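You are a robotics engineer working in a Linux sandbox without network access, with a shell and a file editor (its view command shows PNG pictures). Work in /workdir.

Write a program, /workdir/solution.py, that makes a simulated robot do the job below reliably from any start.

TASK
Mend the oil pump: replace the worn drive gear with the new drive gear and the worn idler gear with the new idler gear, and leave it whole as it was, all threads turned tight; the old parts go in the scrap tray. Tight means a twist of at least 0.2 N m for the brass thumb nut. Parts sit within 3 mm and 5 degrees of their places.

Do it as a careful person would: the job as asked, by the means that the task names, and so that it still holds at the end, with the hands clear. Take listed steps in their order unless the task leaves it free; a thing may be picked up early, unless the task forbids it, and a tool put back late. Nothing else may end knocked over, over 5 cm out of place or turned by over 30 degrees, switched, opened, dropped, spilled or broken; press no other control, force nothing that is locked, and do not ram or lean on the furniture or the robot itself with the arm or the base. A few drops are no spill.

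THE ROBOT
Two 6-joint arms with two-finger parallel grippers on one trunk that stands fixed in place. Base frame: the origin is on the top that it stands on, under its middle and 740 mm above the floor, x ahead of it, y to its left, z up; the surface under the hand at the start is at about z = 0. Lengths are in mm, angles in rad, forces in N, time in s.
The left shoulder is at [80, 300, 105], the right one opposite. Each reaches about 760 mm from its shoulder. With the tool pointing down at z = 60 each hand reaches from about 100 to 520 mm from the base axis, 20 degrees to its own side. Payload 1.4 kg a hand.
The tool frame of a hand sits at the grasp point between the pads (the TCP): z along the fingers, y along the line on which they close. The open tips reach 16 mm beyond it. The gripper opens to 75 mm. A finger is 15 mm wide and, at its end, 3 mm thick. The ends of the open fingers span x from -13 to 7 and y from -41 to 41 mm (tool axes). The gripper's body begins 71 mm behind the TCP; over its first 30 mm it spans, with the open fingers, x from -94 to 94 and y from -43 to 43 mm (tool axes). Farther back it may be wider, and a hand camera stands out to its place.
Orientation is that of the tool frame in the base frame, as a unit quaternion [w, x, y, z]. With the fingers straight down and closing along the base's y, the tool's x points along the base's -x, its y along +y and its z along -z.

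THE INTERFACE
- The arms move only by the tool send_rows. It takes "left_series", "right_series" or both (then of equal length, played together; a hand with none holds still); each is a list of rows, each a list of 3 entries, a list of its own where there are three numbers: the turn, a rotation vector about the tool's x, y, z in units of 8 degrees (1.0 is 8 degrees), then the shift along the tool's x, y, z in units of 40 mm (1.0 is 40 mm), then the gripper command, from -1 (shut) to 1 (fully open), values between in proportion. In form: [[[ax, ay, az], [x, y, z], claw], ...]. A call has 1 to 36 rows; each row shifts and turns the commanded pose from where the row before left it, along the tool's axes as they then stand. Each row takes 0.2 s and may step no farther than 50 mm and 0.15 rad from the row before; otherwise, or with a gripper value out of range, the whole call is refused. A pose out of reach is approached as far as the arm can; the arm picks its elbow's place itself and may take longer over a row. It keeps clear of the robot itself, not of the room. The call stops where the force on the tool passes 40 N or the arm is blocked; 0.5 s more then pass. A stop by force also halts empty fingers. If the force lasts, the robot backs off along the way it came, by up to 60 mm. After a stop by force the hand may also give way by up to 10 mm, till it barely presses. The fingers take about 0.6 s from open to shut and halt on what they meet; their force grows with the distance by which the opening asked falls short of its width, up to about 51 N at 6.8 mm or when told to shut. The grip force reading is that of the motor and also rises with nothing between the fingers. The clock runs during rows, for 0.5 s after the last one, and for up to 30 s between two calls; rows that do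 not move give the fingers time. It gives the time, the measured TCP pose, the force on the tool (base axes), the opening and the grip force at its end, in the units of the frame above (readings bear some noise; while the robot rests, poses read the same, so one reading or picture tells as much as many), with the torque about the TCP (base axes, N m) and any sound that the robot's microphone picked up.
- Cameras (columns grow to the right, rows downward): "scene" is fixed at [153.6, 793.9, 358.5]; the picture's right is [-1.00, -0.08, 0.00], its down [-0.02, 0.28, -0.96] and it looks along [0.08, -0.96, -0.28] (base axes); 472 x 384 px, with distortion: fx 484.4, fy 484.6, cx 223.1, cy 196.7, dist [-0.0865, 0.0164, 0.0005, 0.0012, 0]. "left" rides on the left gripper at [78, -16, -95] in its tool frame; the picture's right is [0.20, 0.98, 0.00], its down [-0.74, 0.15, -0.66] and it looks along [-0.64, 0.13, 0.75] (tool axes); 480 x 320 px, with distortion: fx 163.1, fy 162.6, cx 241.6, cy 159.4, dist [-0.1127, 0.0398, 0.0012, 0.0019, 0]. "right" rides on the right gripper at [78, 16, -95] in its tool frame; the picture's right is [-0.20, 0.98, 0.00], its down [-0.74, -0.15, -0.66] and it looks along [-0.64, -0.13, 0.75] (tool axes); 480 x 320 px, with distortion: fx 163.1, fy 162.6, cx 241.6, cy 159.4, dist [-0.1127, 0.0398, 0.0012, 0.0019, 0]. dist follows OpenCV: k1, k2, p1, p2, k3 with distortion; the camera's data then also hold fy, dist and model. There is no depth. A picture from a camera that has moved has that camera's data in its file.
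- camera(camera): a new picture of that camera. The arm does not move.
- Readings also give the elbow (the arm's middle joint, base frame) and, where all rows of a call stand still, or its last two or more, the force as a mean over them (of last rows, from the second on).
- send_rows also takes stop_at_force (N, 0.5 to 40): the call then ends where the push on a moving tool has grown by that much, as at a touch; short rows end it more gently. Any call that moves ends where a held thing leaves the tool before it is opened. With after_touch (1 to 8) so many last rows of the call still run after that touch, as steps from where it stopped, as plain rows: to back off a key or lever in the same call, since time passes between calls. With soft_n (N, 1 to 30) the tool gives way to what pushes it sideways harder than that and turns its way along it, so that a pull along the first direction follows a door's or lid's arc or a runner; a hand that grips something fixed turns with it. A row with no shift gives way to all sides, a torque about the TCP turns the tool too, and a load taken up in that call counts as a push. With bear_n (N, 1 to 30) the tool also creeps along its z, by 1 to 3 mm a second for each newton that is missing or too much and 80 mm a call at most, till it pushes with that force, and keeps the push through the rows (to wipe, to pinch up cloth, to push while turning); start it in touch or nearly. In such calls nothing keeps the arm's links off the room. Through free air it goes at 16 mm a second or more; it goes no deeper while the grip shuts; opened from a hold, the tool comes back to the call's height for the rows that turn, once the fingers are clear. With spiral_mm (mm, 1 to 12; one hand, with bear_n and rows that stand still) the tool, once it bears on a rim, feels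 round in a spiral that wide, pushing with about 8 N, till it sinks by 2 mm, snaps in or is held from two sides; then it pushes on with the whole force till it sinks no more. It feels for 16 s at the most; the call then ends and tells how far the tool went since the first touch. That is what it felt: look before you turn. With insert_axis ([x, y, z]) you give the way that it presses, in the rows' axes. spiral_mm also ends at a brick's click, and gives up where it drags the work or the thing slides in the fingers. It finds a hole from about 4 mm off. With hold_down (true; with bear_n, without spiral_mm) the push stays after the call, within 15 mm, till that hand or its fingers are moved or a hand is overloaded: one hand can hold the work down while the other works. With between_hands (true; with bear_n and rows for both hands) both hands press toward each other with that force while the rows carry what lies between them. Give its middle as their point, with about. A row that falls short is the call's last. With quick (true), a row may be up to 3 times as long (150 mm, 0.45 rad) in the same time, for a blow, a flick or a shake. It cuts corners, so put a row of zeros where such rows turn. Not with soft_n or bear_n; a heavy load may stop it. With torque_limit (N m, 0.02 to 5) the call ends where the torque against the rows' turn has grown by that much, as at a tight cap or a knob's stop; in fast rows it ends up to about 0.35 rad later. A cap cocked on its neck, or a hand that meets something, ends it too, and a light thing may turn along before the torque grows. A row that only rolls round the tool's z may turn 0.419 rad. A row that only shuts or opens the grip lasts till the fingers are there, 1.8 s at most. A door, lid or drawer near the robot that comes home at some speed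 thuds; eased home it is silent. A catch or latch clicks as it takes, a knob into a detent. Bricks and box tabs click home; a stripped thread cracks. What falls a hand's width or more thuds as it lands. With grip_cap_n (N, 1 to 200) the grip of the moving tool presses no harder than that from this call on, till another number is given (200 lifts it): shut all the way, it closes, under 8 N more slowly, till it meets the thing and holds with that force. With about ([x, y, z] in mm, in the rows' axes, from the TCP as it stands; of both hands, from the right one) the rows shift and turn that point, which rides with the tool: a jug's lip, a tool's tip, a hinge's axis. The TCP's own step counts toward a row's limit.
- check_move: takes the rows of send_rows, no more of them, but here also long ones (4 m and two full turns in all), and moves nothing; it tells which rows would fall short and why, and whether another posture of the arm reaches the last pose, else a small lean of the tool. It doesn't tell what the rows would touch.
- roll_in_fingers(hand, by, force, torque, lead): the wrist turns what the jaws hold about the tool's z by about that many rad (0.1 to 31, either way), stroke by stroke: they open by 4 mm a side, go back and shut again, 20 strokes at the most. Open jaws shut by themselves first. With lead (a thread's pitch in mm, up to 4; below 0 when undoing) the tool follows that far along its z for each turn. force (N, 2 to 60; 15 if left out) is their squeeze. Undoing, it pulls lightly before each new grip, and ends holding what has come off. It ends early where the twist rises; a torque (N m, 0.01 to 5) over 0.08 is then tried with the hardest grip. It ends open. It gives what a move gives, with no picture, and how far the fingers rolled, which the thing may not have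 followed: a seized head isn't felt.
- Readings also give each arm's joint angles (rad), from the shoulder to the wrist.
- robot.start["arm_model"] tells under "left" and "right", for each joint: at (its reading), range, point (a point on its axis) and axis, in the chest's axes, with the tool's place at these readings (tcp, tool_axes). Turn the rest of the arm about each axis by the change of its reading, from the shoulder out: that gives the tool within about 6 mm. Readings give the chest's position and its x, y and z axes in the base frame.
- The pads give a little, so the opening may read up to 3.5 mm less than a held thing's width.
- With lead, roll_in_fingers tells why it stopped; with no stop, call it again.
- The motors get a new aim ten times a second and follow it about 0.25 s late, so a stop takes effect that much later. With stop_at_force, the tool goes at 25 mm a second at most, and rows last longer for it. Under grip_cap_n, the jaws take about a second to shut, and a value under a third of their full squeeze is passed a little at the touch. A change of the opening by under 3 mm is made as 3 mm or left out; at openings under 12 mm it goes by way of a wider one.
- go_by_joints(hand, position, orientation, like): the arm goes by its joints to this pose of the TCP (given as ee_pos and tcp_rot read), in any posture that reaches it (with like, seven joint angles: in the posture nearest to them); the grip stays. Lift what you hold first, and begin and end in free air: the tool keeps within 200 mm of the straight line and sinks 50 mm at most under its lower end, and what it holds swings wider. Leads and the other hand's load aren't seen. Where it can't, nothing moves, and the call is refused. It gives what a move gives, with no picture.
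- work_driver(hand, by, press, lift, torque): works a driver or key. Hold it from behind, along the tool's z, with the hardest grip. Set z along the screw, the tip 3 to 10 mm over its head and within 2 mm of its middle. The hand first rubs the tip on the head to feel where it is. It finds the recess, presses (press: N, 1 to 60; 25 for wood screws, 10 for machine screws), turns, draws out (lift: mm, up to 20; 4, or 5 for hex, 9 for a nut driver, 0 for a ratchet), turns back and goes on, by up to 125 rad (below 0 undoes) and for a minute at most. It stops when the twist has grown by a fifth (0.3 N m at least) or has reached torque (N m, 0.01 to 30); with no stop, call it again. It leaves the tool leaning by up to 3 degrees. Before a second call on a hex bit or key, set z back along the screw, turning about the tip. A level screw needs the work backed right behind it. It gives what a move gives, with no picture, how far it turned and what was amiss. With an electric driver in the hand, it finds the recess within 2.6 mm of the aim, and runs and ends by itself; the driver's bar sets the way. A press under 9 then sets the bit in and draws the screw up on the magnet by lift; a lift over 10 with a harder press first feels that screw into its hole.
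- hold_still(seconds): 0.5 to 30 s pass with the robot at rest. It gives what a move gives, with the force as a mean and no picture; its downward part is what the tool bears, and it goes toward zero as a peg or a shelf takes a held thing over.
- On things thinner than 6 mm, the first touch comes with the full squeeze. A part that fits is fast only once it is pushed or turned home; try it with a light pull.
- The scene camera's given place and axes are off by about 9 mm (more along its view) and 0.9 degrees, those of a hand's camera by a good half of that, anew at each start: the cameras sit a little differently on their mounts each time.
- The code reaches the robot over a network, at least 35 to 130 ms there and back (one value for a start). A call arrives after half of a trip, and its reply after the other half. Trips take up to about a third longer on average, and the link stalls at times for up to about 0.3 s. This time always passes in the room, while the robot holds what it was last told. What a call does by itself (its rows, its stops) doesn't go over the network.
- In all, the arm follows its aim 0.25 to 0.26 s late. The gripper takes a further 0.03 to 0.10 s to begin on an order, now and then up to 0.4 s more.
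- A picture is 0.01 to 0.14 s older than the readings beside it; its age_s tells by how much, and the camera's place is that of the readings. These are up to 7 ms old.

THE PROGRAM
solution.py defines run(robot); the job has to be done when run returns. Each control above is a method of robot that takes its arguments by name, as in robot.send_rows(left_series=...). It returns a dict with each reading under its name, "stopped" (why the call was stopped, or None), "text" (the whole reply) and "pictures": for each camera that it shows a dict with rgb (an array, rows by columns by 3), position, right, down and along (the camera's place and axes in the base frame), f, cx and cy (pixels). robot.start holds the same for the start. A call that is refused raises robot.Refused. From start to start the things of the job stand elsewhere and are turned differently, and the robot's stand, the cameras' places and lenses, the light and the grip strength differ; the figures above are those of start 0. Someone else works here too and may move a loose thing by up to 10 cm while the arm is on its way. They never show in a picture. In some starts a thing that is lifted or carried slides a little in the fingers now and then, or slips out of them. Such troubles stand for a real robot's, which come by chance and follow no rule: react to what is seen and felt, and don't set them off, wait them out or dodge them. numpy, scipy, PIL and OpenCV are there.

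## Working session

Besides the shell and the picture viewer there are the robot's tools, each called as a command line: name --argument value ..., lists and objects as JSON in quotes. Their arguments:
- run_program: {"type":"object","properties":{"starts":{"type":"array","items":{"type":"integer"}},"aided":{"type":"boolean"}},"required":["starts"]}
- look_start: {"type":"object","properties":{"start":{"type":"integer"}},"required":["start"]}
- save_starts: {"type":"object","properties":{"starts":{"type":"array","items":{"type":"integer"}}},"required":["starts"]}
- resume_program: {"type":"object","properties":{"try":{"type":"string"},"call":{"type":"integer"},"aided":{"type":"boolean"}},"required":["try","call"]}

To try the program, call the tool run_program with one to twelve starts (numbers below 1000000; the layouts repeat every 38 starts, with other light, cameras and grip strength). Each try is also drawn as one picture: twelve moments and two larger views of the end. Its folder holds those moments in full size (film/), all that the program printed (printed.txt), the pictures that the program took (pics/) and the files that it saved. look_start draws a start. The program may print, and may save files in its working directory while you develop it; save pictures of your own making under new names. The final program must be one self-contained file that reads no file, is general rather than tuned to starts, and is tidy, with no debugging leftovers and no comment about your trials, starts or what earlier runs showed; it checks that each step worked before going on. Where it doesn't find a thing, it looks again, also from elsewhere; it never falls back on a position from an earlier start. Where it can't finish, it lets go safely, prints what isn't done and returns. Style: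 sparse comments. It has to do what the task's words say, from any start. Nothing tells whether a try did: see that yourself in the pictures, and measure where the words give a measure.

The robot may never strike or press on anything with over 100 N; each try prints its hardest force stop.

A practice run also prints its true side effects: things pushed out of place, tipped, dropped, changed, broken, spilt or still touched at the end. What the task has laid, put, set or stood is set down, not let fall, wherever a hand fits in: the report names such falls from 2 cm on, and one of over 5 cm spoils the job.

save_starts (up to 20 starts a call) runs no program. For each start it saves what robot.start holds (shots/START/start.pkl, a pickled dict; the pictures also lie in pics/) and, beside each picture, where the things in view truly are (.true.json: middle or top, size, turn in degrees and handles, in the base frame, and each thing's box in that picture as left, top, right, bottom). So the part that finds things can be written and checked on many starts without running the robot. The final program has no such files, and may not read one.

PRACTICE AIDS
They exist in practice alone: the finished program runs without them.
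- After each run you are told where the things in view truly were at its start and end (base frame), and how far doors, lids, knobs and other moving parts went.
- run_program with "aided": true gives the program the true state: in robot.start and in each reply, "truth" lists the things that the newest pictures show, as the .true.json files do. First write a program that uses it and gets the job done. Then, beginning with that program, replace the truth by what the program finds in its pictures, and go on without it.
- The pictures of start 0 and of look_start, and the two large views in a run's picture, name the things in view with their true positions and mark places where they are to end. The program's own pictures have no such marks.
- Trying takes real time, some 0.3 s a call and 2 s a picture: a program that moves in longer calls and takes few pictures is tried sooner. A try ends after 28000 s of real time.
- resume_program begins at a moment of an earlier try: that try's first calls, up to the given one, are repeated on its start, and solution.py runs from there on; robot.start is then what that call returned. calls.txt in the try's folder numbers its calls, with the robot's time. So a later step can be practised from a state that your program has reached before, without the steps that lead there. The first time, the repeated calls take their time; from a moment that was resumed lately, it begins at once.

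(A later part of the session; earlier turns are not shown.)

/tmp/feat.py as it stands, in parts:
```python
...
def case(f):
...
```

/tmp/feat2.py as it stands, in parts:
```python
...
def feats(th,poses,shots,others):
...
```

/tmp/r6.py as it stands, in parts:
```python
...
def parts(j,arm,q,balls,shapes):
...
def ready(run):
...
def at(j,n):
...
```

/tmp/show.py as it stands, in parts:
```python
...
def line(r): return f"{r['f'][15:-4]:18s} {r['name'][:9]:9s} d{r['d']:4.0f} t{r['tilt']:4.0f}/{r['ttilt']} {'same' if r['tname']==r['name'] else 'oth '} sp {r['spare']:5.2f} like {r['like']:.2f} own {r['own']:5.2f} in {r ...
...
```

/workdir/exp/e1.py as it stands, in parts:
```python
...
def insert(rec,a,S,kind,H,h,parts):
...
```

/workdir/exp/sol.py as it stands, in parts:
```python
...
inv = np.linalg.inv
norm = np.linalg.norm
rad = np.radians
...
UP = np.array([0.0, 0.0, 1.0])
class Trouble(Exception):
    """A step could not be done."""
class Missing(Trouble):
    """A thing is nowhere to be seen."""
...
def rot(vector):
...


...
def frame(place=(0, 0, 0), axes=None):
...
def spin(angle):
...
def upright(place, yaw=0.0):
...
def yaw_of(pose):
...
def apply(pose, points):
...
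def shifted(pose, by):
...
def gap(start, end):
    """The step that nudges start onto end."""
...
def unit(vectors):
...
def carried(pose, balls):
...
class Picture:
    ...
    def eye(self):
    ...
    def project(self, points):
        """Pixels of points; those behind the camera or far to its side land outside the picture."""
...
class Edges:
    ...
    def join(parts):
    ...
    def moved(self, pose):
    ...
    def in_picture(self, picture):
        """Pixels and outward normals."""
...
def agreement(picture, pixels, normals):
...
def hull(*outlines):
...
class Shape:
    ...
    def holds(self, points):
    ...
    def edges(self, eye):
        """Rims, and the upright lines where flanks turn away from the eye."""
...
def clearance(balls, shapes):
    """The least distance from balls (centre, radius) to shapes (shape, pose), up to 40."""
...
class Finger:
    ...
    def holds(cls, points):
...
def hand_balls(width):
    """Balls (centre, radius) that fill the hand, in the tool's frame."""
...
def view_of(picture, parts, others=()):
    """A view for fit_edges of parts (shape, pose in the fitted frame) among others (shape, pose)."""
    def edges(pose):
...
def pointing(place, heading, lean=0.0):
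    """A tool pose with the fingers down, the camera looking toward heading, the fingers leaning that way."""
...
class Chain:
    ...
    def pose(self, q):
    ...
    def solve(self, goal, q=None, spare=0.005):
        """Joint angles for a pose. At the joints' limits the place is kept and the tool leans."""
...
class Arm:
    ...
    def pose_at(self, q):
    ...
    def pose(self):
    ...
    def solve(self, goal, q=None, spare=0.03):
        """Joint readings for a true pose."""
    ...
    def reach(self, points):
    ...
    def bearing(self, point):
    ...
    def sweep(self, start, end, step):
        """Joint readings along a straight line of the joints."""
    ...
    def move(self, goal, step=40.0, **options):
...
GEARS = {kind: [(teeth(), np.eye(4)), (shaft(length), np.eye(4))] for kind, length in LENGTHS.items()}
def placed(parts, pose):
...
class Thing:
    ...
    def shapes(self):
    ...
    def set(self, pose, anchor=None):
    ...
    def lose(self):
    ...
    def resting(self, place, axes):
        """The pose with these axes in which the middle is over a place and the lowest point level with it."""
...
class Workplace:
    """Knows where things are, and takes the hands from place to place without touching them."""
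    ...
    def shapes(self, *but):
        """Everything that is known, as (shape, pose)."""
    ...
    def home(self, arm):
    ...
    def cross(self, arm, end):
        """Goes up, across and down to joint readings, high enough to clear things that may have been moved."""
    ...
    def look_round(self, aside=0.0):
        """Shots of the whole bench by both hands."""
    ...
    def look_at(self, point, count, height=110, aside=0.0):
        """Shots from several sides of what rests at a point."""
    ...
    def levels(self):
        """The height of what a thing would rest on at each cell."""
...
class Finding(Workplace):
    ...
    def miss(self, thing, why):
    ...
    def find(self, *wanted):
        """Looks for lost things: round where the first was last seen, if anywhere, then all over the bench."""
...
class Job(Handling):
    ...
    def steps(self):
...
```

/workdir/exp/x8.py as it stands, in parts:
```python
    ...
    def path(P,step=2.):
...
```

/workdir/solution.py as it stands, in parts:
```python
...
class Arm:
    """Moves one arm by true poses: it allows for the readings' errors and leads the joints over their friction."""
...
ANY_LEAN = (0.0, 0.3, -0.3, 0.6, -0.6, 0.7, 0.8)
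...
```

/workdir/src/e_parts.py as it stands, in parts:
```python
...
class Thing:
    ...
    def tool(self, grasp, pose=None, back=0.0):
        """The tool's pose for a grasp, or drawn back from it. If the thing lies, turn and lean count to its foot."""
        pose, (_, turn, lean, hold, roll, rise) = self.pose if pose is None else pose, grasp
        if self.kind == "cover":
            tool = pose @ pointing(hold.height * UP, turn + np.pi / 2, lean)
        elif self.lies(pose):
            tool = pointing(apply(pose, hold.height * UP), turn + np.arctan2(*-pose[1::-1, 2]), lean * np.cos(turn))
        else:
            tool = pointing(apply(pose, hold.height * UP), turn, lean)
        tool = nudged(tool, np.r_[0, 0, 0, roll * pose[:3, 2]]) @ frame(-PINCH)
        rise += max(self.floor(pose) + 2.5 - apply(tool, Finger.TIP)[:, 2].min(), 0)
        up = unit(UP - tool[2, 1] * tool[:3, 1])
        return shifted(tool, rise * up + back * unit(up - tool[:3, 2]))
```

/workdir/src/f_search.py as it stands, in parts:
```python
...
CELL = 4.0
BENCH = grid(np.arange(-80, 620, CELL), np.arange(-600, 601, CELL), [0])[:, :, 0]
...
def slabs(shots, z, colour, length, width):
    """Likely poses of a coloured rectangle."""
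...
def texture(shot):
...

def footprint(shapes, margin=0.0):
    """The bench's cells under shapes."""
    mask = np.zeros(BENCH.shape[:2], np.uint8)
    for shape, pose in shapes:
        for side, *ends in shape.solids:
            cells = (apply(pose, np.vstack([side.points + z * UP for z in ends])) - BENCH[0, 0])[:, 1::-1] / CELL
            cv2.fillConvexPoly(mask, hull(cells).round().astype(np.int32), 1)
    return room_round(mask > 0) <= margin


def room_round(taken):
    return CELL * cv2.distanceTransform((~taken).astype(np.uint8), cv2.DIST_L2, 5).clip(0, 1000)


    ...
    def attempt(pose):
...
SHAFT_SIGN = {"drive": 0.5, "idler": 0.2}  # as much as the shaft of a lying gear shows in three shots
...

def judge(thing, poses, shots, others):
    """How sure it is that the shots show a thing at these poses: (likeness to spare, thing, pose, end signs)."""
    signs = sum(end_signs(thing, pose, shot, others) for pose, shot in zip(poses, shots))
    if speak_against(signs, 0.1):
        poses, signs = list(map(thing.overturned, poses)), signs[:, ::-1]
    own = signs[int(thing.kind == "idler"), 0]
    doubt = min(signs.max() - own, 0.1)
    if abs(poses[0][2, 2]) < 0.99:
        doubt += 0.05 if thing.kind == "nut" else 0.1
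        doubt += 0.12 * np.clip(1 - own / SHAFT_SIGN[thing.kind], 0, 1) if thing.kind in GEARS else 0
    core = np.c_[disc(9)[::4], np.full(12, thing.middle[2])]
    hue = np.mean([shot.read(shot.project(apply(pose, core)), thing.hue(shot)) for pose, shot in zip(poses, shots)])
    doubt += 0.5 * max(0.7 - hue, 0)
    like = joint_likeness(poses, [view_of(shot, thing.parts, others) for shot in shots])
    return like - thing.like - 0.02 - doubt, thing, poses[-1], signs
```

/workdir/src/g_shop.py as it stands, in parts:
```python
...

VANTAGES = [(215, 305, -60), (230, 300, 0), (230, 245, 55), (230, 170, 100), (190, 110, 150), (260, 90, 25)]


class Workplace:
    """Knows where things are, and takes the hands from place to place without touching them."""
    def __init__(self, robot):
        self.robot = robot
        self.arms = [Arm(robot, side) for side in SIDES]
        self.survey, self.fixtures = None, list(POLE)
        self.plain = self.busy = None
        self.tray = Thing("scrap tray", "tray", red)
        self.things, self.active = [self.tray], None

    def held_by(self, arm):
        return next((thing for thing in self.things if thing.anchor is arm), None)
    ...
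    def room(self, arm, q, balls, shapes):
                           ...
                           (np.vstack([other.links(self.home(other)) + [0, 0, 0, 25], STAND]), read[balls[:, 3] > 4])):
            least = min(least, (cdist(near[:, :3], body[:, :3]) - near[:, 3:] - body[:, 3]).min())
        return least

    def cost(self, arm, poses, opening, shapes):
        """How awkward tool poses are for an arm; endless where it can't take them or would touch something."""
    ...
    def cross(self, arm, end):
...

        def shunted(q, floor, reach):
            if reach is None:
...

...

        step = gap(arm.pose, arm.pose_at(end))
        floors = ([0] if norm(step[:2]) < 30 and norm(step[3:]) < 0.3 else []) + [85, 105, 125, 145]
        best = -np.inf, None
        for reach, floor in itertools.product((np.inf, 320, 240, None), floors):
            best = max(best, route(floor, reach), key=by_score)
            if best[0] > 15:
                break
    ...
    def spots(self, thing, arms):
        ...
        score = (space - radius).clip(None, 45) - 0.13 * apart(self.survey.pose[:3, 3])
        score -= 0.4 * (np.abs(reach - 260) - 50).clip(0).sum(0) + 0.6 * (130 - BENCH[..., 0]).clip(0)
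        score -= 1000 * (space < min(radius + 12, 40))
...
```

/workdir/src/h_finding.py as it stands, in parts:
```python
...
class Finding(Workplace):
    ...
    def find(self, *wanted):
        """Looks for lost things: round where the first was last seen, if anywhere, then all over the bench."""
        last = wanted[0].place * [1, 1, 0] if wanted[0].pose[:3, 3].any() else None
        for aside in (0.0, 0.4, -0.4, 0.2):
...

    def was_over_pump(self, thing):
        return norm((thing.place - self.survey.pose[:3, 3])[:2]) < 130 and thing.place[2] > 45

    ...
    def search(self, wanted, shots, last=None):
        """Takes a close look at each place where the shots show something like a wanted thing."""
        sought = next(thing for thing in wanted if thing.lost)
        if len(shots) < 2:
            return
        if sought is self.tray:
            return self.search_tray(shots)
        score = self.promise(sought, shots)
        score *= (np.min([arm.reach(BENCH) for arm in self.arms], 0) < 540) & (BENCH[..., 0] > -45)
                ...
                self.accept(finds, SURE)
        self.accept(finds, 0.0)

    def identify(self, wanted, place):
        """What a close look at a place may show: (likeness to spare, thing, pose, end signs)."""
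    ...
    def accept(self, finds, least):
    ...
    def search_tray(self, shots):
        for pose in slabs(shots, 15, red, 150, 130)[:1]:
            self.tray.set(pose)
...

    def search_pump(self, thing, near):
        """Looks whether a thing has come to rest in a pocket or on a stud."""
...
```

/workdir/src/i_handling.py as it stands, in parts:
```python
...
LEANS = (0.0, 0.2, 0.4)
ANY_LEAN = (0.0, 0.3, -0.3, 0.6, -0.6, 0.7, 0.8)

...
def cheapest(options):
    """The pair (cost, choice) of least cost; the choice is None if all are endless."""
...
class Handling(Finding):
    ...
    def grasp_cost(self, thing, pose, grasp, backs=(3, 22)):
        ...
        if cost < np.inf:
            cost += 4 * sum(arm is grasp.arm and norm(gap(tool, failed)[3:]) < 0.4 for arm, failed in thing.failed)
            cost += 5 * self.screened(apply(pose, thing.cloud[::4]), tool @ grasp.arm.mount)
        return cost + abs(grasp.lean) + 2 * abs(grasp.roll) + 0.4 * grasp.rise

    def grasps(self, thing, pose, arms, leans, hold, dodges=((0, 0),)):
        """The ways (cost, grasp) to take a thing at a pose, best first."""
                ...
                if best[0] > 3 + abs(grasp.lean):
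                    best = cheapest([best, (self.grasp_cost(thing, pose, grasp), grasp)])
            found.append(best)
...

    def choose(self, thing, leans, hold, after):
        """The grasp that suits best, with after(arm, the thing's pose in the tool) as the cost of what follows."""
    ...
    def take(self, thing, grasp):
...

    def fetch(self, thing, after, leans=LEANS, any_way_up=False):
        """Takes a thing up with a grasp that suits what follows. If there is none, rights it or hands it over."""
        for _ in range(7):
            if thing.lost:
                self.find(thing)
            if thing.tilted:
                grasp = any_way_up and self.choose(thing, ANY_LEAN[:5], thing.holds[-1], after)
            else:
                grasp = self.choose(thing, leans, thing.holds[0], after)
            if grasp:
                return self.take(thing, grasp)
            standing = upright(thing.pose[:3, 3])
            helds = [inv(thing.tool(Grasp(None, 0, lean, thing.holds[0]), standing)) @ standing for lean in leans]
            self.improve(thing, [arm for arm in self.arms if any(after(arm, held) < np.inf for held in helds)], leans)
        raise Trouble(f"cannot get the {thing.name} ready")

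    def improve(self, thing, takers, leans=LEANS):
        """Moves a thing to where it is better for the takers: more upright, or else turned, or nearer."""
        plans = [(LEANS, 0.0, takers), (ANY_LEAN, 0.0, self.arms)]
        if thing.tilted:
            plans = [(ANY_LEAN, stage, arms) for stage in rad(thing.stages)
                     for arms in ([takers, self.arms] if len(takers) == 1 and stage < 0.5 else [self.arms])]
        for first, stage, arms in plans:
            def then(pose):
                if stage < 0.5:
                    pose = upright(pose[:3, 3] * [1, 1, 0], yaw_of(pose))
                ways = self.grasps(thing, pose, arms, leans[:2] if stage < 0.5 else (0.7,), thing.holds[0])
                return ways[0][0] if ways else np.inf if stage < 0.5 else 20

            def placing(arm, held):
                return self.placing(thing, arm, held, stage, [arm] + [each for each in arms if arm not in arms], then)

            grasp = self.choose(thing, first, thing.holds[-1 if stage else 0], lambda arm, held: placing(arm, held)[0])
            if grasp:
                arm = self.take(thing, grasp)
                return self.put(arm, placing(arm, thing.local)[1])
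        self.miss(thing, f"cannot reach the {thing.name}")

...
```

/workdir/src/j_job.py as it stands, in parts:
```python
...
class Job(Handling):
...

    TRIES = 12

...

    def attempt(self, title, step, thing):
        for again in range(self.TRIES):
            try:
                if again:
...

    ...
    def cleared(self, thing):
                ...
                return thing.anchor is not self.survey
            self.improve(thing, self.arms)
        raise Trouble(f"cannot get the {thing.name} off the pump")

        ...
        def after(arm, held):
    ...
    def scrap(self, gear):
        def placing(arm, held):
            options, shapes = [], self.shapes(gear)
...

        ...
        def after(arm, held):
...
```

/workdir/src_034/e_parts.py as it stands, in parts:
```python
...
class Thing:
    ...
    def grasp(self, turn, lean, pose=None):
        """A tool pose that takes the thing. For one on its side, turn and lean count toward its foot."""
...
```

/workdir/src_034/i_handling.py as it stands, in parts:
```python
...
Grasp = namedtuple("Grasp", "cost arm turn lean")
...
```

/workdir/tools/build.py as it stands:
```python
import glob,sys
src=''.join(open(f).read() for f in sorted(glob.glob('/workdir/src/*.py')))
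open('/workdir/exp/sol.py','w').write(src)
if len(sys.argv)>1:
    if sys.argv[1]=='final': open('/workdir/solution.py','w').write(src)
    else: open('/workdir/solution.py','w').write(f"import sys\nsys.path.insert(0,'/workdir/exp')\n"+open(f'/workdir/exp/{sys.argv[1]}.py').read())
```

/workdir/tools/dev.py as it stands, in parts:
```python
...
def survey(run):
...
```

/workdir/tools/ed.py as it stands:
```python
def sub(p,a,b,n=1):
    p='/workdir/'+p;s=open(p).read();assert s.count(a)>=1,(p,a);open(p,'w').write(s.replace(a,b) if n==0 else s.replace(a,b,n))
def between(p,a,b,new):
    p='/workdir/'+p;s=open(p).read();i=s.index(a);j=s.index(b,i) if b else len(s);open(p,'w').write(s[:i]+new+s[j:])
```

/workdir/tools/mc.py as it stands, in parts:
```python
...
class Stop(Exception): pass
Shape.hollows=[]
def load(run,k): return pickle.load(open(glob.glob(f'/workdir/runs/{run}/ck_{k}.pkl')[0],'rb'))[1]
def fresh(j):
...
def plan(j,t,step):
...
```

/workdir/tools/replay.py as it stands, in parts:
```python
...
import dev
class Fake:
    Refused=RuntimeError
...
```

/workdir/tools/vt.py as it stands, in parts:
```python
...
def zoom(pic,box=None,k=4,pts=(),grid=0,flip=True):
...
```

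```bash
cd /workdir; cat > /tmp/f3.py <<'EOF'
import sys;sys.path.insert(0,'/tmp')
from replay import *
EOF
cat > /tmp/f3.py <<'EOF'
import sys;sys.path.insert(0,'/tmp');sys.path.insert(0,'/workdir/tools')
from replay import *
import replay,dev
dev.judge=replay.o_judge
import feat2
feat2.judge=replay.o_judge
from show import F,line
for run in ('048_start1015','048_start1018'):
    j,C=pickle.load(open(f'/tmp/{run}.pkl','rb'))
    for th,poses,shots,others,r in C:
        if abs(poses[0][2,2])<.99:
            f=feat2.feats(th,poses,shots,others);f.update(f='x'*15+run+'.pkl',name=th.name,d=0,ttilt=0,tname=0);print(line(f),apply(poses[-1],th.middle).round())
print('FALSE by contrast')
for r in sorted([r for r in F if r['d']>=25 and r['name'][:3]=='new'],key=lambda r:-(r['spare']+.15*np.clip((np.nan_to_num(r['ins2']-r['ring2'])-.45)/.25,0,1)))[:12]: print(line(r),r['c'].round())
print('upright truths, tilted fits')
for r in [r for r in F if r['d']<25 and r['ttilt']<=10]: print(line(r))
EOF
python3 -W ignore /tmp/f3.py
```

```text
048_start1015      new drive d   0 t  93/0 oth  sp -0.05 like 0.35 own  0.13 in 0.83 ring 0.48 tin 0.93 tring 0.34 hue 0.74 [303. -37.  18.]
048_start1015      new idler d   0 t  93/0 oth  sp -0.23 like 0.30 own -0.30 in 0.83 ring 0.53 tin 0.93 tring 0.43 hue 0.74 [303. -37.  18.]
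048_start1015      new drive d   0 t  89/0 oth  sp -0.11 like 0.32 own -0.06 in 0.84 ring 0.50 tin 0.93 tring 0.38 hue 1.00 [304. -38.  17.]
048_start1015      new idler d   0 t  89/0 oth  sp -0.23 like 0.30 own -0.24 in 0.84 ring 0.52 tin 0.93 tring 0.41 hue 1.00 [304. -38.  17.]
048_start1018      new drive d   0 t  90/0 oth  sp -0.25 like 0.28 own -0.28 in 0.71 ring 0.32 tin 0.81 tring 0.16 hue 0.99 [261. 283.  13.]
048_start1018      new idler d   0 t  90/0 oth  sp -0.08 like 0.33 own  0.03 in 0.77 ring 0.36 tin 0.92 tring 0.19 hue 0.99 [261. 283.  13.]
048_start1018      new drive d   0 t  91/0 oth  sp -0.25 like 0.28 own -0.27 in 0.69 ring 0.32 tin 0.81 tring 0.19 hue 0.99 [264. 279.  15.]
048_start1018      new idler d   0 t  91/0 oth  sp -0.04 like 0.34 own  0.08 in 0.76 ring 0.35 tin 0.93 tring 0.21 hue 0.99 [264. 279.  15.]
048_start1018      new drive d   0 t  91/0 oth  sp -0.25 like 0.28 own -0.27 in 0.69 ring 0.32 tin 0.81 tring 0.19 hue 0.99 [264. 279.  15.]
048_start1018      new idler d   0 t  91/0 oth  sp -0.03 like 0.34 own  0.09 in 0.76 ring 0.35 tin 0.93 tring 0.21 hue 0.99 [264. 279.  15.]
FALSE by contrast
037_start11_81     new drive d 678 t  89/0 oth  sp -0.03 like 0.34 own  0.27 in 0.79 ring 0.56 tin 0.94 tring 0.47 hue 1.00 [  60. -508.   17.]
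039_start11_21     new drive d 343 t  47/0 oth  sp -0.07 like 0.30 own  0.25 in 0.73 ring 0.57 tin 0.96 tring 0.62 hue 0.94 [ 601. -225.   19.]
039_start11_89     new drive d 346 t  48/0 oth  sp -0.08 like 0.31 own  0.16 in 0.72 ring 0.61 tin 0.96 tring 0.67 hue 0.95 [ 599. -230.   20.]
042_start37_57     new drive d 603 t  90/0 oth  sp -0.08 like 0.34 own  0.05 in 0.81 ring 0.63 tin 0.96 tring 0.52 hue 1.00 [  15. -459.   14.]
037_start11_54     new drive d 679 t  93/0 oth  sp -0.12 like 0.28 own  0.14 in 0.80 ring 0.56 tin 0.93 tring 0.44 hue 1.00 [  63. -511.   17.]
039_start11_114    new drive d 347 t  48/0 oth  sp -0.10 like 0.29 own  0.16 in 0.73 ring 0.60 tin 0.95 tring 0.65 hue 0.90 [ 603. -229.   18.]
037_start7_27      new drive d 212 t  58/0 same sp -0.11 like 0.23 own  0.38 in 0.79 ring 0.73 tin 0.81 tring 0.65 hue 0.77 [ 408. -108.   21.]
037_start11_30     new drive d 294 t  74/0 oth  sp -0.11 like 0.21 own  0.43 in 0.82 ring 0.64 tin 0.92 tring 0.64 hue 0.94 [ 577. -182.   21.]
039_start11_30     new drive d 293 t 107/0 oth  sp -0.12 like 0.23 own  0.41 in 0.81 ring 0.64 tin 0.90 tring 0.63 hue 0.96 [ 572. -184.   19.]
037_start14_27     new drive d 140 t  52/0 oth  sp -0.13 like 0.24 own  0.26 in 0.68 ring 0.57 tin 0.93 tring 0.73 hue 0.83 [454.  16.  33.]
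037_start11_48     new drive d  88 t  92/0 oth  sp -0.14 like 0.20 own  0.36 in 0.69 ring 0.47 tin 0.85 tring 0.62 hue 0.76 [508.  67.  22.]
038_start21_24     new drive d 373 t  89/0 oth  sp -0.15 like 0.21 own  0.31 in 0.71 ring 0.56 tin 0.89 tring 0.60 hue 0.92 [485.   8.  14.]
upright truths, tilted fits
037_start13_21     new drive d   8 t  11/0 oth  sp -0.33 like 0.20 own -0.37 in 0.64 ring 0.31 tin 0.59 tring 0.07 hue 0.99
045_start85_21     new drive d  18 t  11/0 oth  sp -0.38 like 0.17 own -0.47 in 0.78 ring 0.50 tin 0.82 tring 0.38 hue 0.67
046_start87_87     new idler d  22 t 133/0 oth  sp -0.22 like 0.21 own -0.28 in 0.73 ring 0.29 tin 0.94 tring 0.24 hue 1.00
042_start58_21     new drive d  10 t  12/0 oth  sp -0.27 like 0.26 own -0.18 in 0.66 ring 0.32 tin 0.77 tring 0.09 hue 1.00
046_start87_84     new idler d  20 t  59/0 oth  sp -0.22 like 0.21 own -0.30 in 0.74 ring 0.27 tin 0.94 tring 0.16 hue 1.00
```

```bash
cd /workdir; cat > /tmp/r7.py <<'EOF'
import sys;sys.path.insert(0,'/tmp')
from r6 import *
j=ready('048_start1020');n=j.nuts[1];n.lose();arm=j.arms[0];j.active=arm
s=at(j,808);arm.width=arm.opening=57
arm.move(shifted(arm.pose,(130-arm.pose[2,3])*UP),10)
print(arm.q,parts(j,arm,arm.q,hand_balls(57),j.shapes()))
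oroom=Workplace.room
def room(self,arm,q,balls,shapes):
    r=oroom(self,arm,q,balls,shapes)
    if r<0: print('   ',arm.pose_at(q)[:3,3].round(),q,parts(j,arm,q,balls,shapes))
    return r
for q in arm.sweep(arm.q,j.home(arm),40): print(arm.pose_at(q)[:3,3].round(),parts(j,arm,q,hand_balls(57),j.shapes()))
try: j.cross(arm,j.home(arm));print('ok')
except Trouble as t: print(t)
EOF
python3 /tmp/r7.py
```

```text
[ 1.43  0.74  1.14  1.02  2.37 -1.78] [ 99.  40. 188.  15.  94.]
[ 333. -110.  135.] [106.  22. 187.  50. 128.]
[373. -59. 139.] [114.  33. 185. 101. 172.]
[404.  -4. 143.] [121.  35. 183. 157. 220.]
[425.  53. 146.] [123.   2. 181. 214. 263.]
[436. 109. 149.] [125.  -2. 172. 269. 298.]
[439. 164. 151.] [126.   7. 162. 322. 313.]
[433. 216. 153.] [128.  25. 152. 371. 312.]
[420. 264. 155.] [130.  40. 140. 417. 308.]
[401. 307. 157.] [132.  40. 128. 459. 301.]
[377. 343. 158.] [134.  40. 112. 497. 288.]
[350. 373. 160.] [137.  40.  97. 531. 268.]
[321. 396. 161.] [139.  40.  81. 561. 250.]
[291. 413. 163.] [142.  40.  65. 586. 236.]
[262. 424. 165.] [145.  40.  51. 589. 224.]
[234. 430. 166.] [148.  40.  39. 577. 211.]
[209. 430. 168.] [151.  40.  31. 564. 193.]
[187. 427. 170.] [155.  40.  25. 551. 176.]
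no free way for the left hand
```

```bash
cd /workdir; cat > /tmp/e1.py <<'EOF'
import sys;sys.path.insert(0,'/workdir/tools')
from ed import *
# --- vision: a gear that stands out from a plain bench
between('src/f_search.py','def footprint(','def room_round','''def silhouette(shapes, size, project):
    mask = np.zeros(size, np.uint8)
    for shape, pose in shapes:
        for side, *ends in shape.solids:
            pixels = project(apply(pose, np.vstack([side.points + z * UP for z in ends])))
            pixels = pixels[pixels[:, 0] > -999]
            if len(pixels):
                cv2.fillConvexPoly(mask, hull(pixels).round().astype(np.int32), 1)
    return mask > 0


def footprint(shapes, margin=0.0):
    """The bench's cells under shapes."""
    under = silhouette(shapes, BENCH.shape[:2], lambda points: (points - BENCH[0, 0])[:, 1::-1] / CELL)
    return room_round(under) <= margin


''')
sub('src/f_search.py','def judge(','''def stands_out(thing, pose, shot, others):
    """How much more detail a shot shows on a thing than round it."""
    own, known = (silhouette(shapes, shot.size[::-1], shot.project) for shapes in (placed(thing.parts, pose), others))
    away = (room_round(own) / CELL - 2) * norm(shot.eye - pose[:3, 3]) / shot.focal[0]
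    ring, detail = (away > 1.5) & (away < 10) & ~known, texture(shot)
    return detail[own].mean() - detail[ring].mean() if own.any() and ring.any() else 0.0


def judge(''')
between('src/f_search.py','    if abs(poses[0][2, 2]) < 0.99:\n','    core = ','''    if abs(poses[0][2, 2]) < 0.99 and thing.kind in GEARS:
        relief = np.mean([stands_out(thing, pose, shot, others) for pose, shot in zip(poses, shots)])
        doubt += 0.1 + 0.12 * np.clip(1 - own / SHAFT_SIGN[thing.kind], 0, 1) - np.clip(0.7 * (relief - 0.45), 0, 0.12)
    elif abs(poses[0][2, 2]) < 0.99:
        doubt += 0.05 if thing.kind == "nut" else 0.1
''')
# --- finding: less sure finds count after rounds without a better one
between('src/h_finding.py','        last = wanted[0].place','    def was_over_pump','''        last, finds = wanted[0].place * [1, 1, 0] if wanted[0].pose[:3, 3].any() else None, []
        for aside, least in ((0.0, 0.0), (0.4, -0.025), (-0.4, -0.05), (0.2, -0.07)):
            if last is not None and self.was_over_pump(wanted[0]):
                self.search_pump(wanted[0], last)
            if last is not None and wanted[0].lost:
                finds += self.search(wanted, self.look_at(last, 4, 150, aside), last)
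            if any(thing.lost for thing in wanted):
                finds += self.search(wanted, self.look_round(aside), last)
            self.accept(finds, least)
            if not any(thing.lost for thing in wanted):
                return
        raise Missing("cannot find the " + " or the ".join(thing.name for thing in wanted if thing.lost))

''')
sub('src/h_finding.py','''        """Takes a close look at each place where the shots show something like a wanted thing."""
        sought = next(thing for thing in wanted if thing.lost)
        if len(shots) < 2:
            return
        if sought is self.tray:
            return self.search_tray(shots)
''','''        """Takes a close look at each place where the shots show something like a wanted thing. Returns the finds."""
        sought = next(thing for thing in wanted if thing.lost)
        if sought is self.tray:
            self.search_tray(shots)
        if sought is self.tray or len(shots) < 2:
            return []
''')
sub('src/h_finding.py','''        self.accept(finds, 0.0)
''','''        self.accept(finds, 0.0)
        return finds
''')
sub('src/h_finding.py','''        for pose in slabs(shots, 15, red, 150, 130)[:1]:''','''        for pose in slabs(shots, 15, red, 150, 130)[:1] if shots else ():''')
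EOF
python3 /tmp/e1.py; awk 'length>120' src/*.py; cat > /tmp/f4.py <<'EOF'
import sys;sys.path.insert(0,'/tmp')
from feat import *
from show import F
for r in F:
    if r['name'][:3]=='new' and r['spare']>-.25 and r['spare']<.03:
        th,poses,shots,others,T=case(r['f']);s=judge(th,poses,shots,others)[0]
        if s>-.09: print(r['f'][15:-4],r['name'],'TRUE ' if r['d']<25 else 'false',round(r['tilt']),r['ttilt'],round(r['spare'],2),'->',round(s,2))
EOF
python3 -W ignore /tmp/f4.py
```

```text
037_start11_81 new drive gear false 89 0 -0.03 -> -0.01
037_start13_91 new idler gear TRUE  71 130 -0.12 -> -0.0
039_start11_21 new drive gear false 47 0 -0.07 -> -0.07
040_start18_125 new drive gear TRUE  91 90 -0.06 -> 0.06
040_start9_126 new drive gear TRUE  89 90 -0.03 -> 0.09
040_start9_184 new idler gear TRUE  89 90 0.0 -> 0.12
040_start9_214 new idler gear TRUE  89 90 0.0 -> 0.12
042_start37_57 new drive gear false 90 0 -0.08 -> -0.08
042_start74_111 new idler gear TRUE  38 39 -0.01 -> 0.11
042_start74_75 new idler gear TRUE  37 39 -0.06 -> 0.06
045_start76_104 new drive gear TRUE  91 90 0.01 -> 0.13
039_start11_89 new drive gear false 48 0 -0.08 -> -0.08
040_start9_129 new drive gear TRUE  42 39 -0.08 -> 0.04
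040_start9_196 new idler gear TRUE  90 90 -0.06 -> 0.06
042_start37_27 new drive gear TRUE  88 90 -0.02 -> 0.1
042_start37_54 new drive gear TRUE  91 90 -0.04 -> 0.08
042_start74_108 new idler gear TRUE  39 39 -0.0 -> 0.12
```

```bash
cd /workdir; cat > /tmp/f5.py <<'EOF'
import sys;sys.path.insert(0,'/tmp')
from feat import *
def crop_of(p,P,r=45,k=3,edges=None):
    c=np.clip(p.project(P),r,p.size-r).astype(int);box=(c[0]-r,c[1]-r,c[0]+r,c[1]+r);pts=[]
    if edges is not None and len(edges):
        px,n=edges.in_picture(p);a=agreement(p,px,n);pts=[(px[a>.3],(0,255,0)),(px[a<=.3],(255,0,0))]
    return zoom(dict(rgb=(255*(p.rgb/255.)**.7).astype(np.uint8)),box,k,pts)
rows=[]
for n in ('037_start11_81','042_start37_57','039_start11_21','040_start18_125'):
    th,poses,shots,others,T=case(f'/workdir/cases/{n}.pkl')
    row=[crop_of(s,apply(p,th.middle),50,2) for p,s in zip(poses,shots)]
    s,p=shots[-1],poses[-1];row.append(crop_of(s,apply(p,th.middle),50,2,view_of(s,th.parts,others)[1](p).moved(p)))
    rows.append(np.hstack(row+[0*row[0]]*(4-len(row))))
cv2.imwrite('view/a.png',np.vstack(rows)[...,::-1])
EOF
python3 /tmp/f5.py
```

```text
(no output)
```

View /workdir/view/a.png

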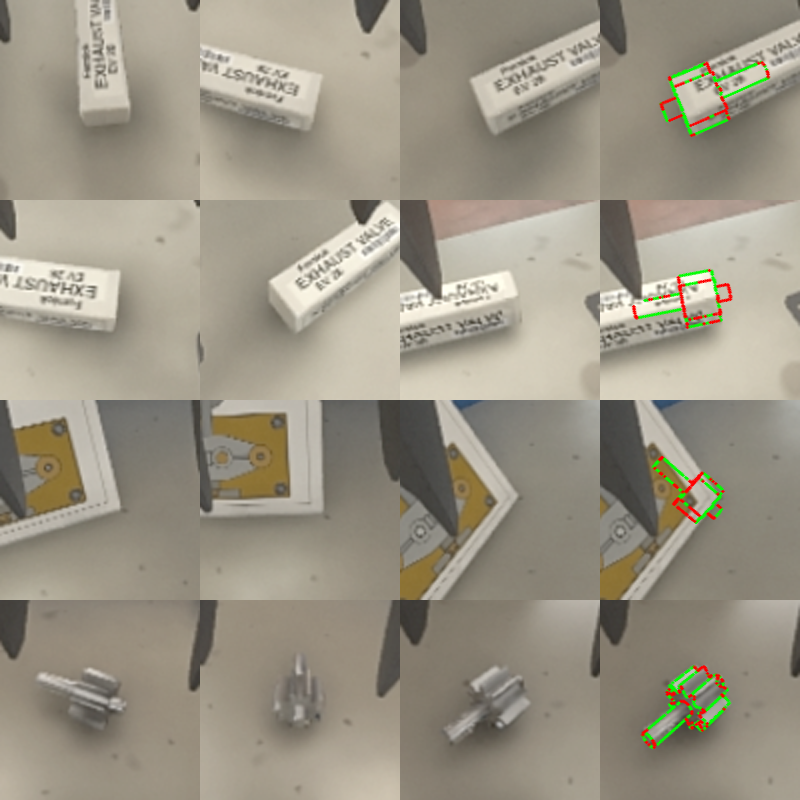

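```bash
cd /workdir; cat > /tmp/e2.py <<'EOF'
import sys;sys.path.insert(0,'/workdir/tools')
from ed import *
sub('src/f_search.py','np.clip(0.7 * (relief - 0.45), 0, 0.12)','np.clip(relief - 0.48, -0.03, 0.12)')
# --- grasps that have failed
sub('src/e_parts.py','''        return shifted(tool, rise * up + back * unit(up - tool[:3, 2]))
''','''        return shifted(tool, rise * up + back * unit(up - tool[:3, 2]))

    def setback(self, grasp, pose):
        """The added cost of a grasp like one that has failed; endless once two have."""
        tool = self.tool(grasp, pose)
        count = sum(arm is grasp.arm and norm(gap(tool, failed) / np.repeat([80, 0.4], 3)) < 1
                    for arm, failed in self.failed)
        return 4 * count if count < 2 else np.inf
''')
sub('src/i_handling.py','''            cost += 4 * sum(arm is grasp.arm and norm(gap(tool, failed)[3:]) < 0.4 for arm, failed in thing.failed)
''','')
sub('src/i_handling.py','best = cheapest([best, (self.grasp_cost(thing, pose, grasp), grasp)])','best = cheapest([best, (self.grasp_cost(thing, pose, grasp) + thing.setback(grasp, pose), grasp)])')
sub('src/i_handling.py','''        self.miss(thing, f"cannot reach the {thing.name}")''','''        thing.failed, self.leeway = [], min(self.leeway + 7, 21)
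        self.miss(thing, f"cannot reach the {thing.name}")''')
sub('src/i_handling.py','ANY_LEAN = (0.0, 0.3, -0.3, 0.6, -0.6, 0.7, 0.8)','ANY_LEAN = (0.0, 0.3, -0.3, 0.6, -0.6, 0.7, 0.8, -0.8)')
sub('src/g_shop.py','''        self.things, self.active = [self.tray], None
''','''        self.things, self.active = [self.tray], None
        self.leeway = 0.0  # taken off the margin round the robot itself, of which it keeps clear anyhow
''')
sub('src/g_shop.py','- near[:, 3:] - body[:, 3]).min())','- near[:, 3:] - body[:, 3]).min() + self.leeway)')
sub('src/j_job.py','''    def attempt(self, title, step, thing):
''','''    def attempt(self, title, step, thing):
        self.leeway = 0.0
''')
sub('src/j_job.py','TRIES = 12','TRIES = 20')
# --- a way out for a leaning hand
between('src/g_shop.py','        def shunted(','        step = gap(arm.pose','''        def shunted(q, floor, reach=np.inf, straight=False):
            if reach is None:
                return np.r_[self.home(arm)[:5], q[5]]
            pose = arm.pose_at(q)
            if straight:
                pose, q = pointing(pose[:3, 3], arm.bearing(pose[:3, 3])), None
            out = (pose[:3, 3] - arm.chain.foot) * [1, 1, 0]
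            by = UP * max(floor - carried(pose, balls)[:, 2].min(), 0) - unit(out) * max(norm(out) - reach, 0)
            return arm.solve(shifted(pose, by), q)

        def route(floor, *way):
            corners = [shunted(arm.q, floor), shunted(arm.q, floor, *way), shunted(end, floor, *way), shunted(end, floor)]
            path = [q for a, b in zip(corners, corners[1:]) for q in arm.sweep(a, b, 15)]
            return min(self.room(arm, q, balls, shapes) for q in path), corners

''')
sub('src/g_shop.py','''        for reach, floor in itertools.product((np.inf, 320, 240, None), floors):
            best = max(best, route(floor, reach), key=by_score)
''','''        for way, floor in itertools.product(WAYS, floors):
            best = max(best, route(floor, *way), key=by_score)
''')
sub('src/g_shop.py','''(260, 90, 25)]
''','''(260, 90, 25)]
# ways across: the reach that the hand is drawn in to (None: by way of home), and whether it is set straight
WAYS = [(np.inf, False), (320, False), (240, False), (None, False), (400, True), (320, True), (240, True)]
''')
EOF
python3 /tmp/e2.py; awk 'length>120' src/*.py; python3 /tmp/r7.py 2>&1 | tail -3
```

```text
            corners = [shunted(arm.q, floor), shunted(arm.q, floor, *way), shunted(end, floor, *way), shunted(end, floor)]
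    least = min(least, (cdist(near[:, :3], body[:, :3]) - near[:, 3:] - body[:, 3]).min() + self.leeway)
                                                                                            ^^^^^^^^^^^
AttributeError: 'Job' object has no attribute 'leeway'
```

```bash
cd /workdir; python3 - <<'EOF'
import sys;sys.path.insert(0,'/workdir/tools')
from ed import *
sub('src/g_shop.py','''            corners = [shunted(arm.q, floor), shunted(arm.q, floor, *way), shunted(end, floor, *way), shunted(end, floor)]
''','''            corners = [shunted(arm.q, floor), *(shunted(q, floor, *way) for q in (arm.q, end)), shunted(end, floor)]
''')
sub('tools/replay.py','class Fake:','Workplace.leeway=0.0\nclass Fake:')
sub('tools/mc.py','Shape.hollows=[]','Shape.hollows=[];Workplace.leeway=0.0')
EOF
python3 /tmp/r7.py 2>&1 | tail -1; python3 tools/build.py; cmp solution.py exp/final_047.py && echo solution-unchanged; ls -d runs/04[56]_*/ck_9.pkl | tr '\n' ' '
cat > tools/mcx.py <<'EOF'
"""mcx.py seed n: how often no way across is found between random poses that the planner allows."""
from mc import *
rng=np.random.default_rng(int(sys.argv[1]));runs=[f.split('/')[-2] for f in sorted(glob.glob('/workdir/runs/04[3-6]_*/ck_8.pkl'))]
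def follow(a,path,**k): a.q=path[-1];a.reply=dict(a.reply,stopped=None);return True
Arm.follow=follow
def rand(j,arm):
    while True:
        p=np.r_[j.survey.pose[:2,3]+rng.normal(0,170,2),rng.uniform(15,60)];t=pointing(p,rng.uniform(0,6.28),rng.choice(ANY_LEAN))
        if p[0]>20 and j.cost(arm,[t,shifted(t,20*UP)],43,j.shapes())<9: return arm.solve(shifted(t,45*UP))
bad=n=0;rooms=[]
for i in range(int(sys.argv[2])):
    run=rng.choice(runs);j=fresh(load(run,8));arm=j.arms[rng.integers(2)];arm.width=43;j.active=arm
    a,b,h=rand(j,arm),rand(j,arm),j.home(arm)
    for name,s,e in (('out',h,a),('home',a,h),('between',a,b)):
        arm.q=s;n+=1
        try: j.cross(arm,e)
        except Trouble: bad+=1;print(run,name,arm.side,arm.pose_at(s)[:3,3],s,'->',arm.pose_at(e)[:3,3],e)
print(bad,'of',n)
EOF
cd tools; time (python3 mcx.py 0 150 > /tmp/x0.txt & python3 mcx.py 1 150 > /tmp/x1.txt; wait); cat /tmp/x0.txt /tmp/x1.txt | cut -c1-190
```

```text
ok
solution-unchanged
runs/045_start76/ck_9.pkl runs/045_start77/ck_9.pkl runs/045_start78/ck_9.pkl runs/045_start81/ck_9.pkl runs/045_start84/ck_9.pkl runs/045_start85/ck_9.pkl runs/045_start86/ck_9.pkl runs/045_start88/ck_9.pkl runs/046_start116/ck_9.pkl runs/046_start79/ck_9.pkl runs/046_start80/ck_9.pkl runs/046_start82/ck_9.pkl runs/046_start83/ck_9.pkl runs/046_start87/ck_9.pkl runs/046_start89/ck_9.pkl runs/046_start90/ck_9.pkl runs/046_start91/ck_9.pkl runs/046_start92/ck_9.pkl 045_start78 out left [187.4 427.1 170. ] [-0.7 -0.1  1.7  1.5  1.6 -0. ] -> [  92.9 -125.3  103.9] [1.7 0.7 1.  1.5 2.3 1.8]
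045_start78 home left [  92.9 -125.3  103.9] [1.7 0.7 1.  1.5 2.3 1.8] -> [187.4 427.1 170. ] [-0.7 -0.1  1.7  1.5  1.6 -0. ]
2 of 450
045_start78 between left [259.1 108.9  85.3] [ 1.   0.1  1.8  1.1  1.6 -1.1] -> [  59.2 -134.7   82.8] [1.7 0.8 0.9 1.5 2.1 1.8]
045_start84 out left [187.2 427.2 170. ] [-0.8 -0.2  1.8  1.5  1.6 -0. ] -> [  64.8 -175.6   85.8] [1.4 0.7 1.1 1.3 1.3 1.8]
2 of 450
real	1m43.269s
user	3m8.032s
sys	0m1.891s
```

```bash
cd /workdir; cat > tools/mcm.py <<'EOF'
"""mcm.py seed n: how often the planner copes with a thing moved by up to 100 mm (and perhaps tipped)."""
from mc import *
rng=np.random.default_rng(int(sys.argv[1]));runs=[f.split('/')[-2] for f in sorted(glob.glob('/workdir/runs/04[2-6]_*/ck_9.pkl'))]
def moved(j,t):
    lev=j.levels();old=t.place
    for _ in range(300):
        a=rng.uniform(0,6.28);p=old*[1,1,0]+rng.uniform(60,100)*np.array([np.cos(a),np.sin(a),0]);cell=tuple(((p-BENCH[0,0])[:2]/CELL).round().astype(int))
        tilt=rng.choice({'nut':[0,0,90],'drive':[0,90],'idler':[0,90,38],'cover':[0]}[t.kind])
        pose=t.resting(np.r_[p[:2],0],spin(rng.uniform(0,6.28))@rot([0,rad(tilt),0]))
        pts=carried(pose,t.dots)
        if clearance(pts,j.shapes(t))>3 and not (footprint(placed(t.parts,pose))&j.known([])).any() and clearance(pts,[(s,at@frame([-20,0,0])) for s,at in j.fixtures[1:]])>0: return pose,tilt
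    return None,None
tally={}
for i in range(int(sys.argv[2])):
    run=rng.choice(runs);k=int(rng.choice([int(x) for x in sys.argv[3].split(',')]));j=fresh(load(run,k));_,step,t=j.steps()[k]
    if t.lost or t.anchor is not None: continue
    pose,tilt=moved(j,t)
    if pose is None: continue
    log=[]
    for again in range(4):
        t.set(pose);r,moves=plan(j,t,step);log+=moves
        if r: break
    tally.setdefault(t.kind,[]).append(again+(not r))
    if again: print(run[9:],t.name,apply(pose,t.middle),'reach',[round(a.reach(pose[:3,3])) for a in j.arms],tilt,round(np.degrees(np.arctan2(*pose[1::-1,2 if tilt else 1]))),r,again,*[m for m in log if m[:6]!='cannot'],flush=True)
print({k:np.bincount(v,minlength=5) for k,v in tally.items()})
EOF
cd tools; time (timeout 560 python3 mcm.py 0 200 8 > /tmp/x0.txt & timeout 560 python3 mcm.py 1 90 6,7,9 > /tmp/x1.txt; wait); cat /tmp/x0.txt /tmp/x1.txt | cut -c1-190
```

```text
89 cover [ 400.2 -341.2   10. ] reach [726, 343] 0 -52 False 3
86 cover [ 164.8 -491.5   10. ] reach [798, 218] 0 89 False 3 r54/0.0/0/0 ->0 r54/0.0/0/0 ->0 r54/0.0/0/0 ->0 r54/0.0/0/0 ->0 r54/0.0/0/0 ->0 r54/0.0/0/0 ->0 r54/0.0/0/0 ->0 r54/0.0/0/0 ->0 
92 cover [79.1 36.  10. ] reach [265, 337] 0 -56 False 3
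35 cover [ 376.8 -183.2   10. ] reach [578, 338] 0 -108 False 3 r54/0.0/0/0 ->0 r54/0.0/0/0 ->0 r54/0.0/0/0 ->0 r54/0.0/0/0 ->0 r54/0.0/0/0 ->0 r54/0.0/0/0 ->0 r54/0.0/0/0 ->0 r54/0.0/0/0 ->
88 cover [ 447.  -397.2   10. ] reach [797, 399] 0 128 False 3 r54/0.0/0/0 ->0 r54/0.0/0/0 ->0 r54/0.0/0/0 ->0 r54/0.0/0/0 ->0 r54/0.0/0/0 ->0 r54/0.0/0/0 ->0 r54/0.0/0/0 ->0 r54/0.0/0/0 ->0
81 cover [ 184.2 -295.    10. ] reach [608, 124] 0 65 False 3
67 cover [208.  359.7  10. ] reach [160, 676] 0 78 False 3 l54/0.0/0/0 ->0 r54/0.0/0/0 ->0 r54/0.0/0/0 ->0 r54/0.0/0/0 ->0 r54/0.0/0/0 ->0 r54/0.0/0/0 ->0 r54/0.0/0/0 ->0 l54/0.0/0/0 ->0 r54
91 cover [ 247.7 -535.3   10. ] reach [856, 301] 0 174 False 3 r54/0.0/0/0 ->0 r54/0.0/0/0 ->0 r54/0.0/0/0 ->0 r54/0.0/0/0 ->0 r54/0.0/0/0 ->0 r54/0.0/0/0 ->0 r54/0.0/0/0 ->0 r54/0.0/0/0 ->0
85 cover [ 407.6 -368.    10. ] reach [753, 354] 0 124 False 3 r54/0.0/0/0 ->0 r54/0.0/0/0 ->0 r54/0.0/0/0 ->0 r54/0.0/0/0 ->0 r54/0.0/0/0 ->0 r54/0.0/0/0 ->0 r54/0.0/0/0 ->0 r54/0.0/0/0 ->0
76 cover [ 291.9 -271.2   10. ] reach [616, 234] 0 134 False 3 r54/0.0/0/0 ->0 r54/0.0/0/0 ->0 r54/0.0/0/0 ->0 r54/0.0/0/0 ->0 r54/0.0/0/0 ->0 r54/0.0/0/0 ->0 r54/0.0/0/0 ->0 r54/0.0/0/0 ->0
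74 cover [ 140. -152.   10.] reach [459, 168] 0 -99 False 3 l54/0.4/0/0 ->0 l54/0.0/0/0 ->0 l54/0.0/0/0 ->0 l54/0.0/0/0 ->0 l54/0.0/0/0 ->0 l54/0.0/0/0 ->0 l54/0.0/0/0 ->0 l54/0.4/0/0 ->0 l5
77 cover [ 443.2 -333.8   10. ] reach [741, 385] 0 -176 False 3 r54/0.0/0/0 ->0 r54/0.0/0/0 ->0 r54/0.0/0/0 ->0 r54/0.0/0/0 ->0 r54/0.0/0/0 ->0 r54/0.0/0/0 ->0 r54/0.0/0/0 ->0 r54/0.0/0/0 ->
74 cover [98.1 12.3 10. ] reach [290, 315] 0 -112 False 3 r54/0.0/0/0 ->0 l54/0.0/0/0 ->0 l54/0.0/0/0 ->0 l54/0.0/0/0 ->0 l54/0.0/0/0 ->0 l54/0.0/0/0 ->0 l54/0.0/0/0 ->0 r54/0.0/0/0 ->0 l54/
79 cover [ 232.  -516.7   10. ] reach [835, 277] 0 156 False 3 r54/0.0/0/0 ->0 r54/0.0/0/0 ->0 r54/0.0/0/0 ->0 r54/0.0/0/0 ->0 r54/0.0/0/0 ->0 r54/0.0/0/0 ->0 r54/0.0/0/0 ->0 r54/0.0/0/0 ->0
35 cover [ 426.3 -167.3   10. ] reach [594, 390] 0 170 False 3 r54/0.0/0/0 ->0 r54/0.0/0/0 ->0 r54/0.0/0/0 ->0 r54/0.0/0/0 ->0 r54/0.0/0/0 ->0 r54/0.0/0/0 ->0 r54/0.0/0/0 ->0 r54/0.0/0/0 ->0
76 cover [ 389.3 -390.    10. ] reach [764, 342] 0 137 False 3 r54/0.0/0/0 ->0 r54/0.0/0/0 ->0 r54/0.0/0/0 ->0 r54/0.0/0/0 ->0 r54/0.0/0/0 ->0 r54/0.0/0/0 ->0 r54/0.0/0/0 ->0 r54/0.0/0/0 ->0
37 cover [ 367.3 -363.9   10. ] reach [732, 314] 0 -34 False 3
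34 cover [ 258.1 -493.5   10. ] reach [818, 277] 0 178 False 3 r54/0.0/0/0 ->0 r54/0.0/0/0 ->0 r54/0.0/0/0 ->0 r54/0.0/0/0 ->0 r54/0.0/0/0 ->0 r54/0.0/0/0 ->0 r54/0.0/0/0 ->0 r54/0.0/0/0 ->0
77 cover [ 425.4 -333.7   10. ] reach [732, 367] 0 -171 False 3 r54/0.0/0/0 ->0 r54/0.0/0/0 ->0 r54/0.0/0/0 ->0 r54/0.0/0/0 ->0 r54/0.0/0/0 ->0 r54/0.0/0/0 ->0 r54/0.0/0/0 ->0 r54/0.0/0/0 ->
81 cover [ 151.6 -260.9   10. ] reach [568, 100] 0 102 True 3 r54/-0.6/0/0 ->0 r54/0.0/0/0
{'idler': array([35,  0,  0,  0,  0]), 'nut': array([27,  0,  0,  0,  0]), 'drive': array([28,  0,  0,  0,  0])}
real	9m20.025s
user	16m30.205s
sys	0m1.828s
```

```bash
cd /workdir; cat > /tmp/e3.py <<'EOF'
import sys;sys.path.insert(0,'/workdir/tools')
from ed import *
between('src/i_handling.py','    def fetch(','            def placing(arm, held):','''    def fetch(self, thing, after, leans=LEANS, any_way_up=False):
        """Takes a thing up with a grasp that suits what follows. If there is none, rights it or hands it over."""
        @lru_cache
        def suits(arm, turn):
            tools = [thing.tool(Grasp(arm, turn, lean, thing.holds[0]), np.eye(4)) for lean in leans]
            return any(after(arm, inv(tool)) < np.inf for tool in tools)

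        for _ in range(7):
            if thing.lost:
                self.find(thing)
            if thing.tilted:
                grasp = any_way_up and self.choose(thing, ANY_LEAN[:5], thing.holds[-1], after)
            else:
                grasp = self.choose(thing, leans, thing.holds[0], after)
            if grasp:
                return self.take(thing, grasp)
            self.improve(thing, lambda arm, turn: suits(arm, turn * (thing.kind == "cover")), leans)
        raise Trouble(f"cannot get the {thing.name} ready")

    def improve(self, thing, suits=lambda arm, turn: True, leans=LEANS):
        """Moves a thing to where it is better for a grasp that suits: more upright, or else turned, or nearer."""
        takers = [arm for arm in self.arms if suits(arm, 0.0) or suits(arm, np.pi)]
        plans = [(LEANS, 0.0, takers), (ANY_LEAN, 0.0, self.arms)]
        if thing.tilted:
            plans = [(ANY_LEAN, stage, arms) for stage in rad(thing.stages)
                     for arms in ([takers, self.arms] if len(takers) == 1 and stage < 0.5 else [self.arms])]
        for first, stage, arms in plans:
            def then(pose):
                if stage < 0.5:
                    pose = upright(pose[:3, 3] * [1, 1, 0], yaw_of(pose))
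                ways = self.grasps(thing, pose, arms, leans[:2] if stage < 0.5 else (0.7,), thing.holds[0])
                costs = [cost for cost, grasp in ways if arms is self.arms or suits(grasp.arm, grasp.turn)]
                return costs[0] if costs else np.inf if stage < 0.5 else 20

''')
sub('src/j_job.py','self.improve(thing, self.arms)','self.improve(thing)')
sub('src/g_shop.py','(np.abs(reach - 260) - 50)','(np.abs(reach - 275) - 40)')
EOF
python3 /tmp/e3.py; python3 tools/build.py; grep -n "def placing(arm, held)" -A8 src/i_handling.py | head -14; grep -l "cover is not where" runs/0[34]*/printed.txt | tr '\n' ' '; cat tools/lg.py
```

```text
133:            def placing(arm, held):
134-                return self.placing(thing, arm, held, stage, [arm] + [each for each in arms if arm not in arms], then)
135-
136-            grasp = self.choose(thing, first, thing.holds[-1 if stage else 0], lambda arm, held: placing(arm, held)[0])
137-            if grasp:
138-                arm = self.take(thing, grasp)
139-                return self.put(arm, placing(arm, thing.local)[1])
140-        thing.failed, self.leeway = [], min(self.leeway + 7, 21)
141-        self.miss(thing, f"cannot reach the {thing.name}")
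runs/037_start11/printed.txt runs/046_start82/printed.txt runs/048_start1022/printed.txt import sys,re,glob
run=sys.argv[1];pat=sys.argv[2] if len(sys.argv)>2 else '';n=int(sys.argv[3]) if len(sys.argv)>3 else 40;skip=sys.argv[4] if len(sys.argv)>4 else '  pump #|stroke|pull False'
L=open(glob.glob(f'/workdir/runs/{run}/log.txt')[0]).read().split('\n')
i=next((k for k,l in enumerate(L) if re.search(pat,l)),len(L))
out=[re.sub(r'np\.float64\(([^)]*)\)',r'\1',l) for l in L[i:] if not re.search(skip,l)]
for l in out[:n]: print(re.sub(r'\[ ','[',re.sub(' +',' ',l))[:210])
```

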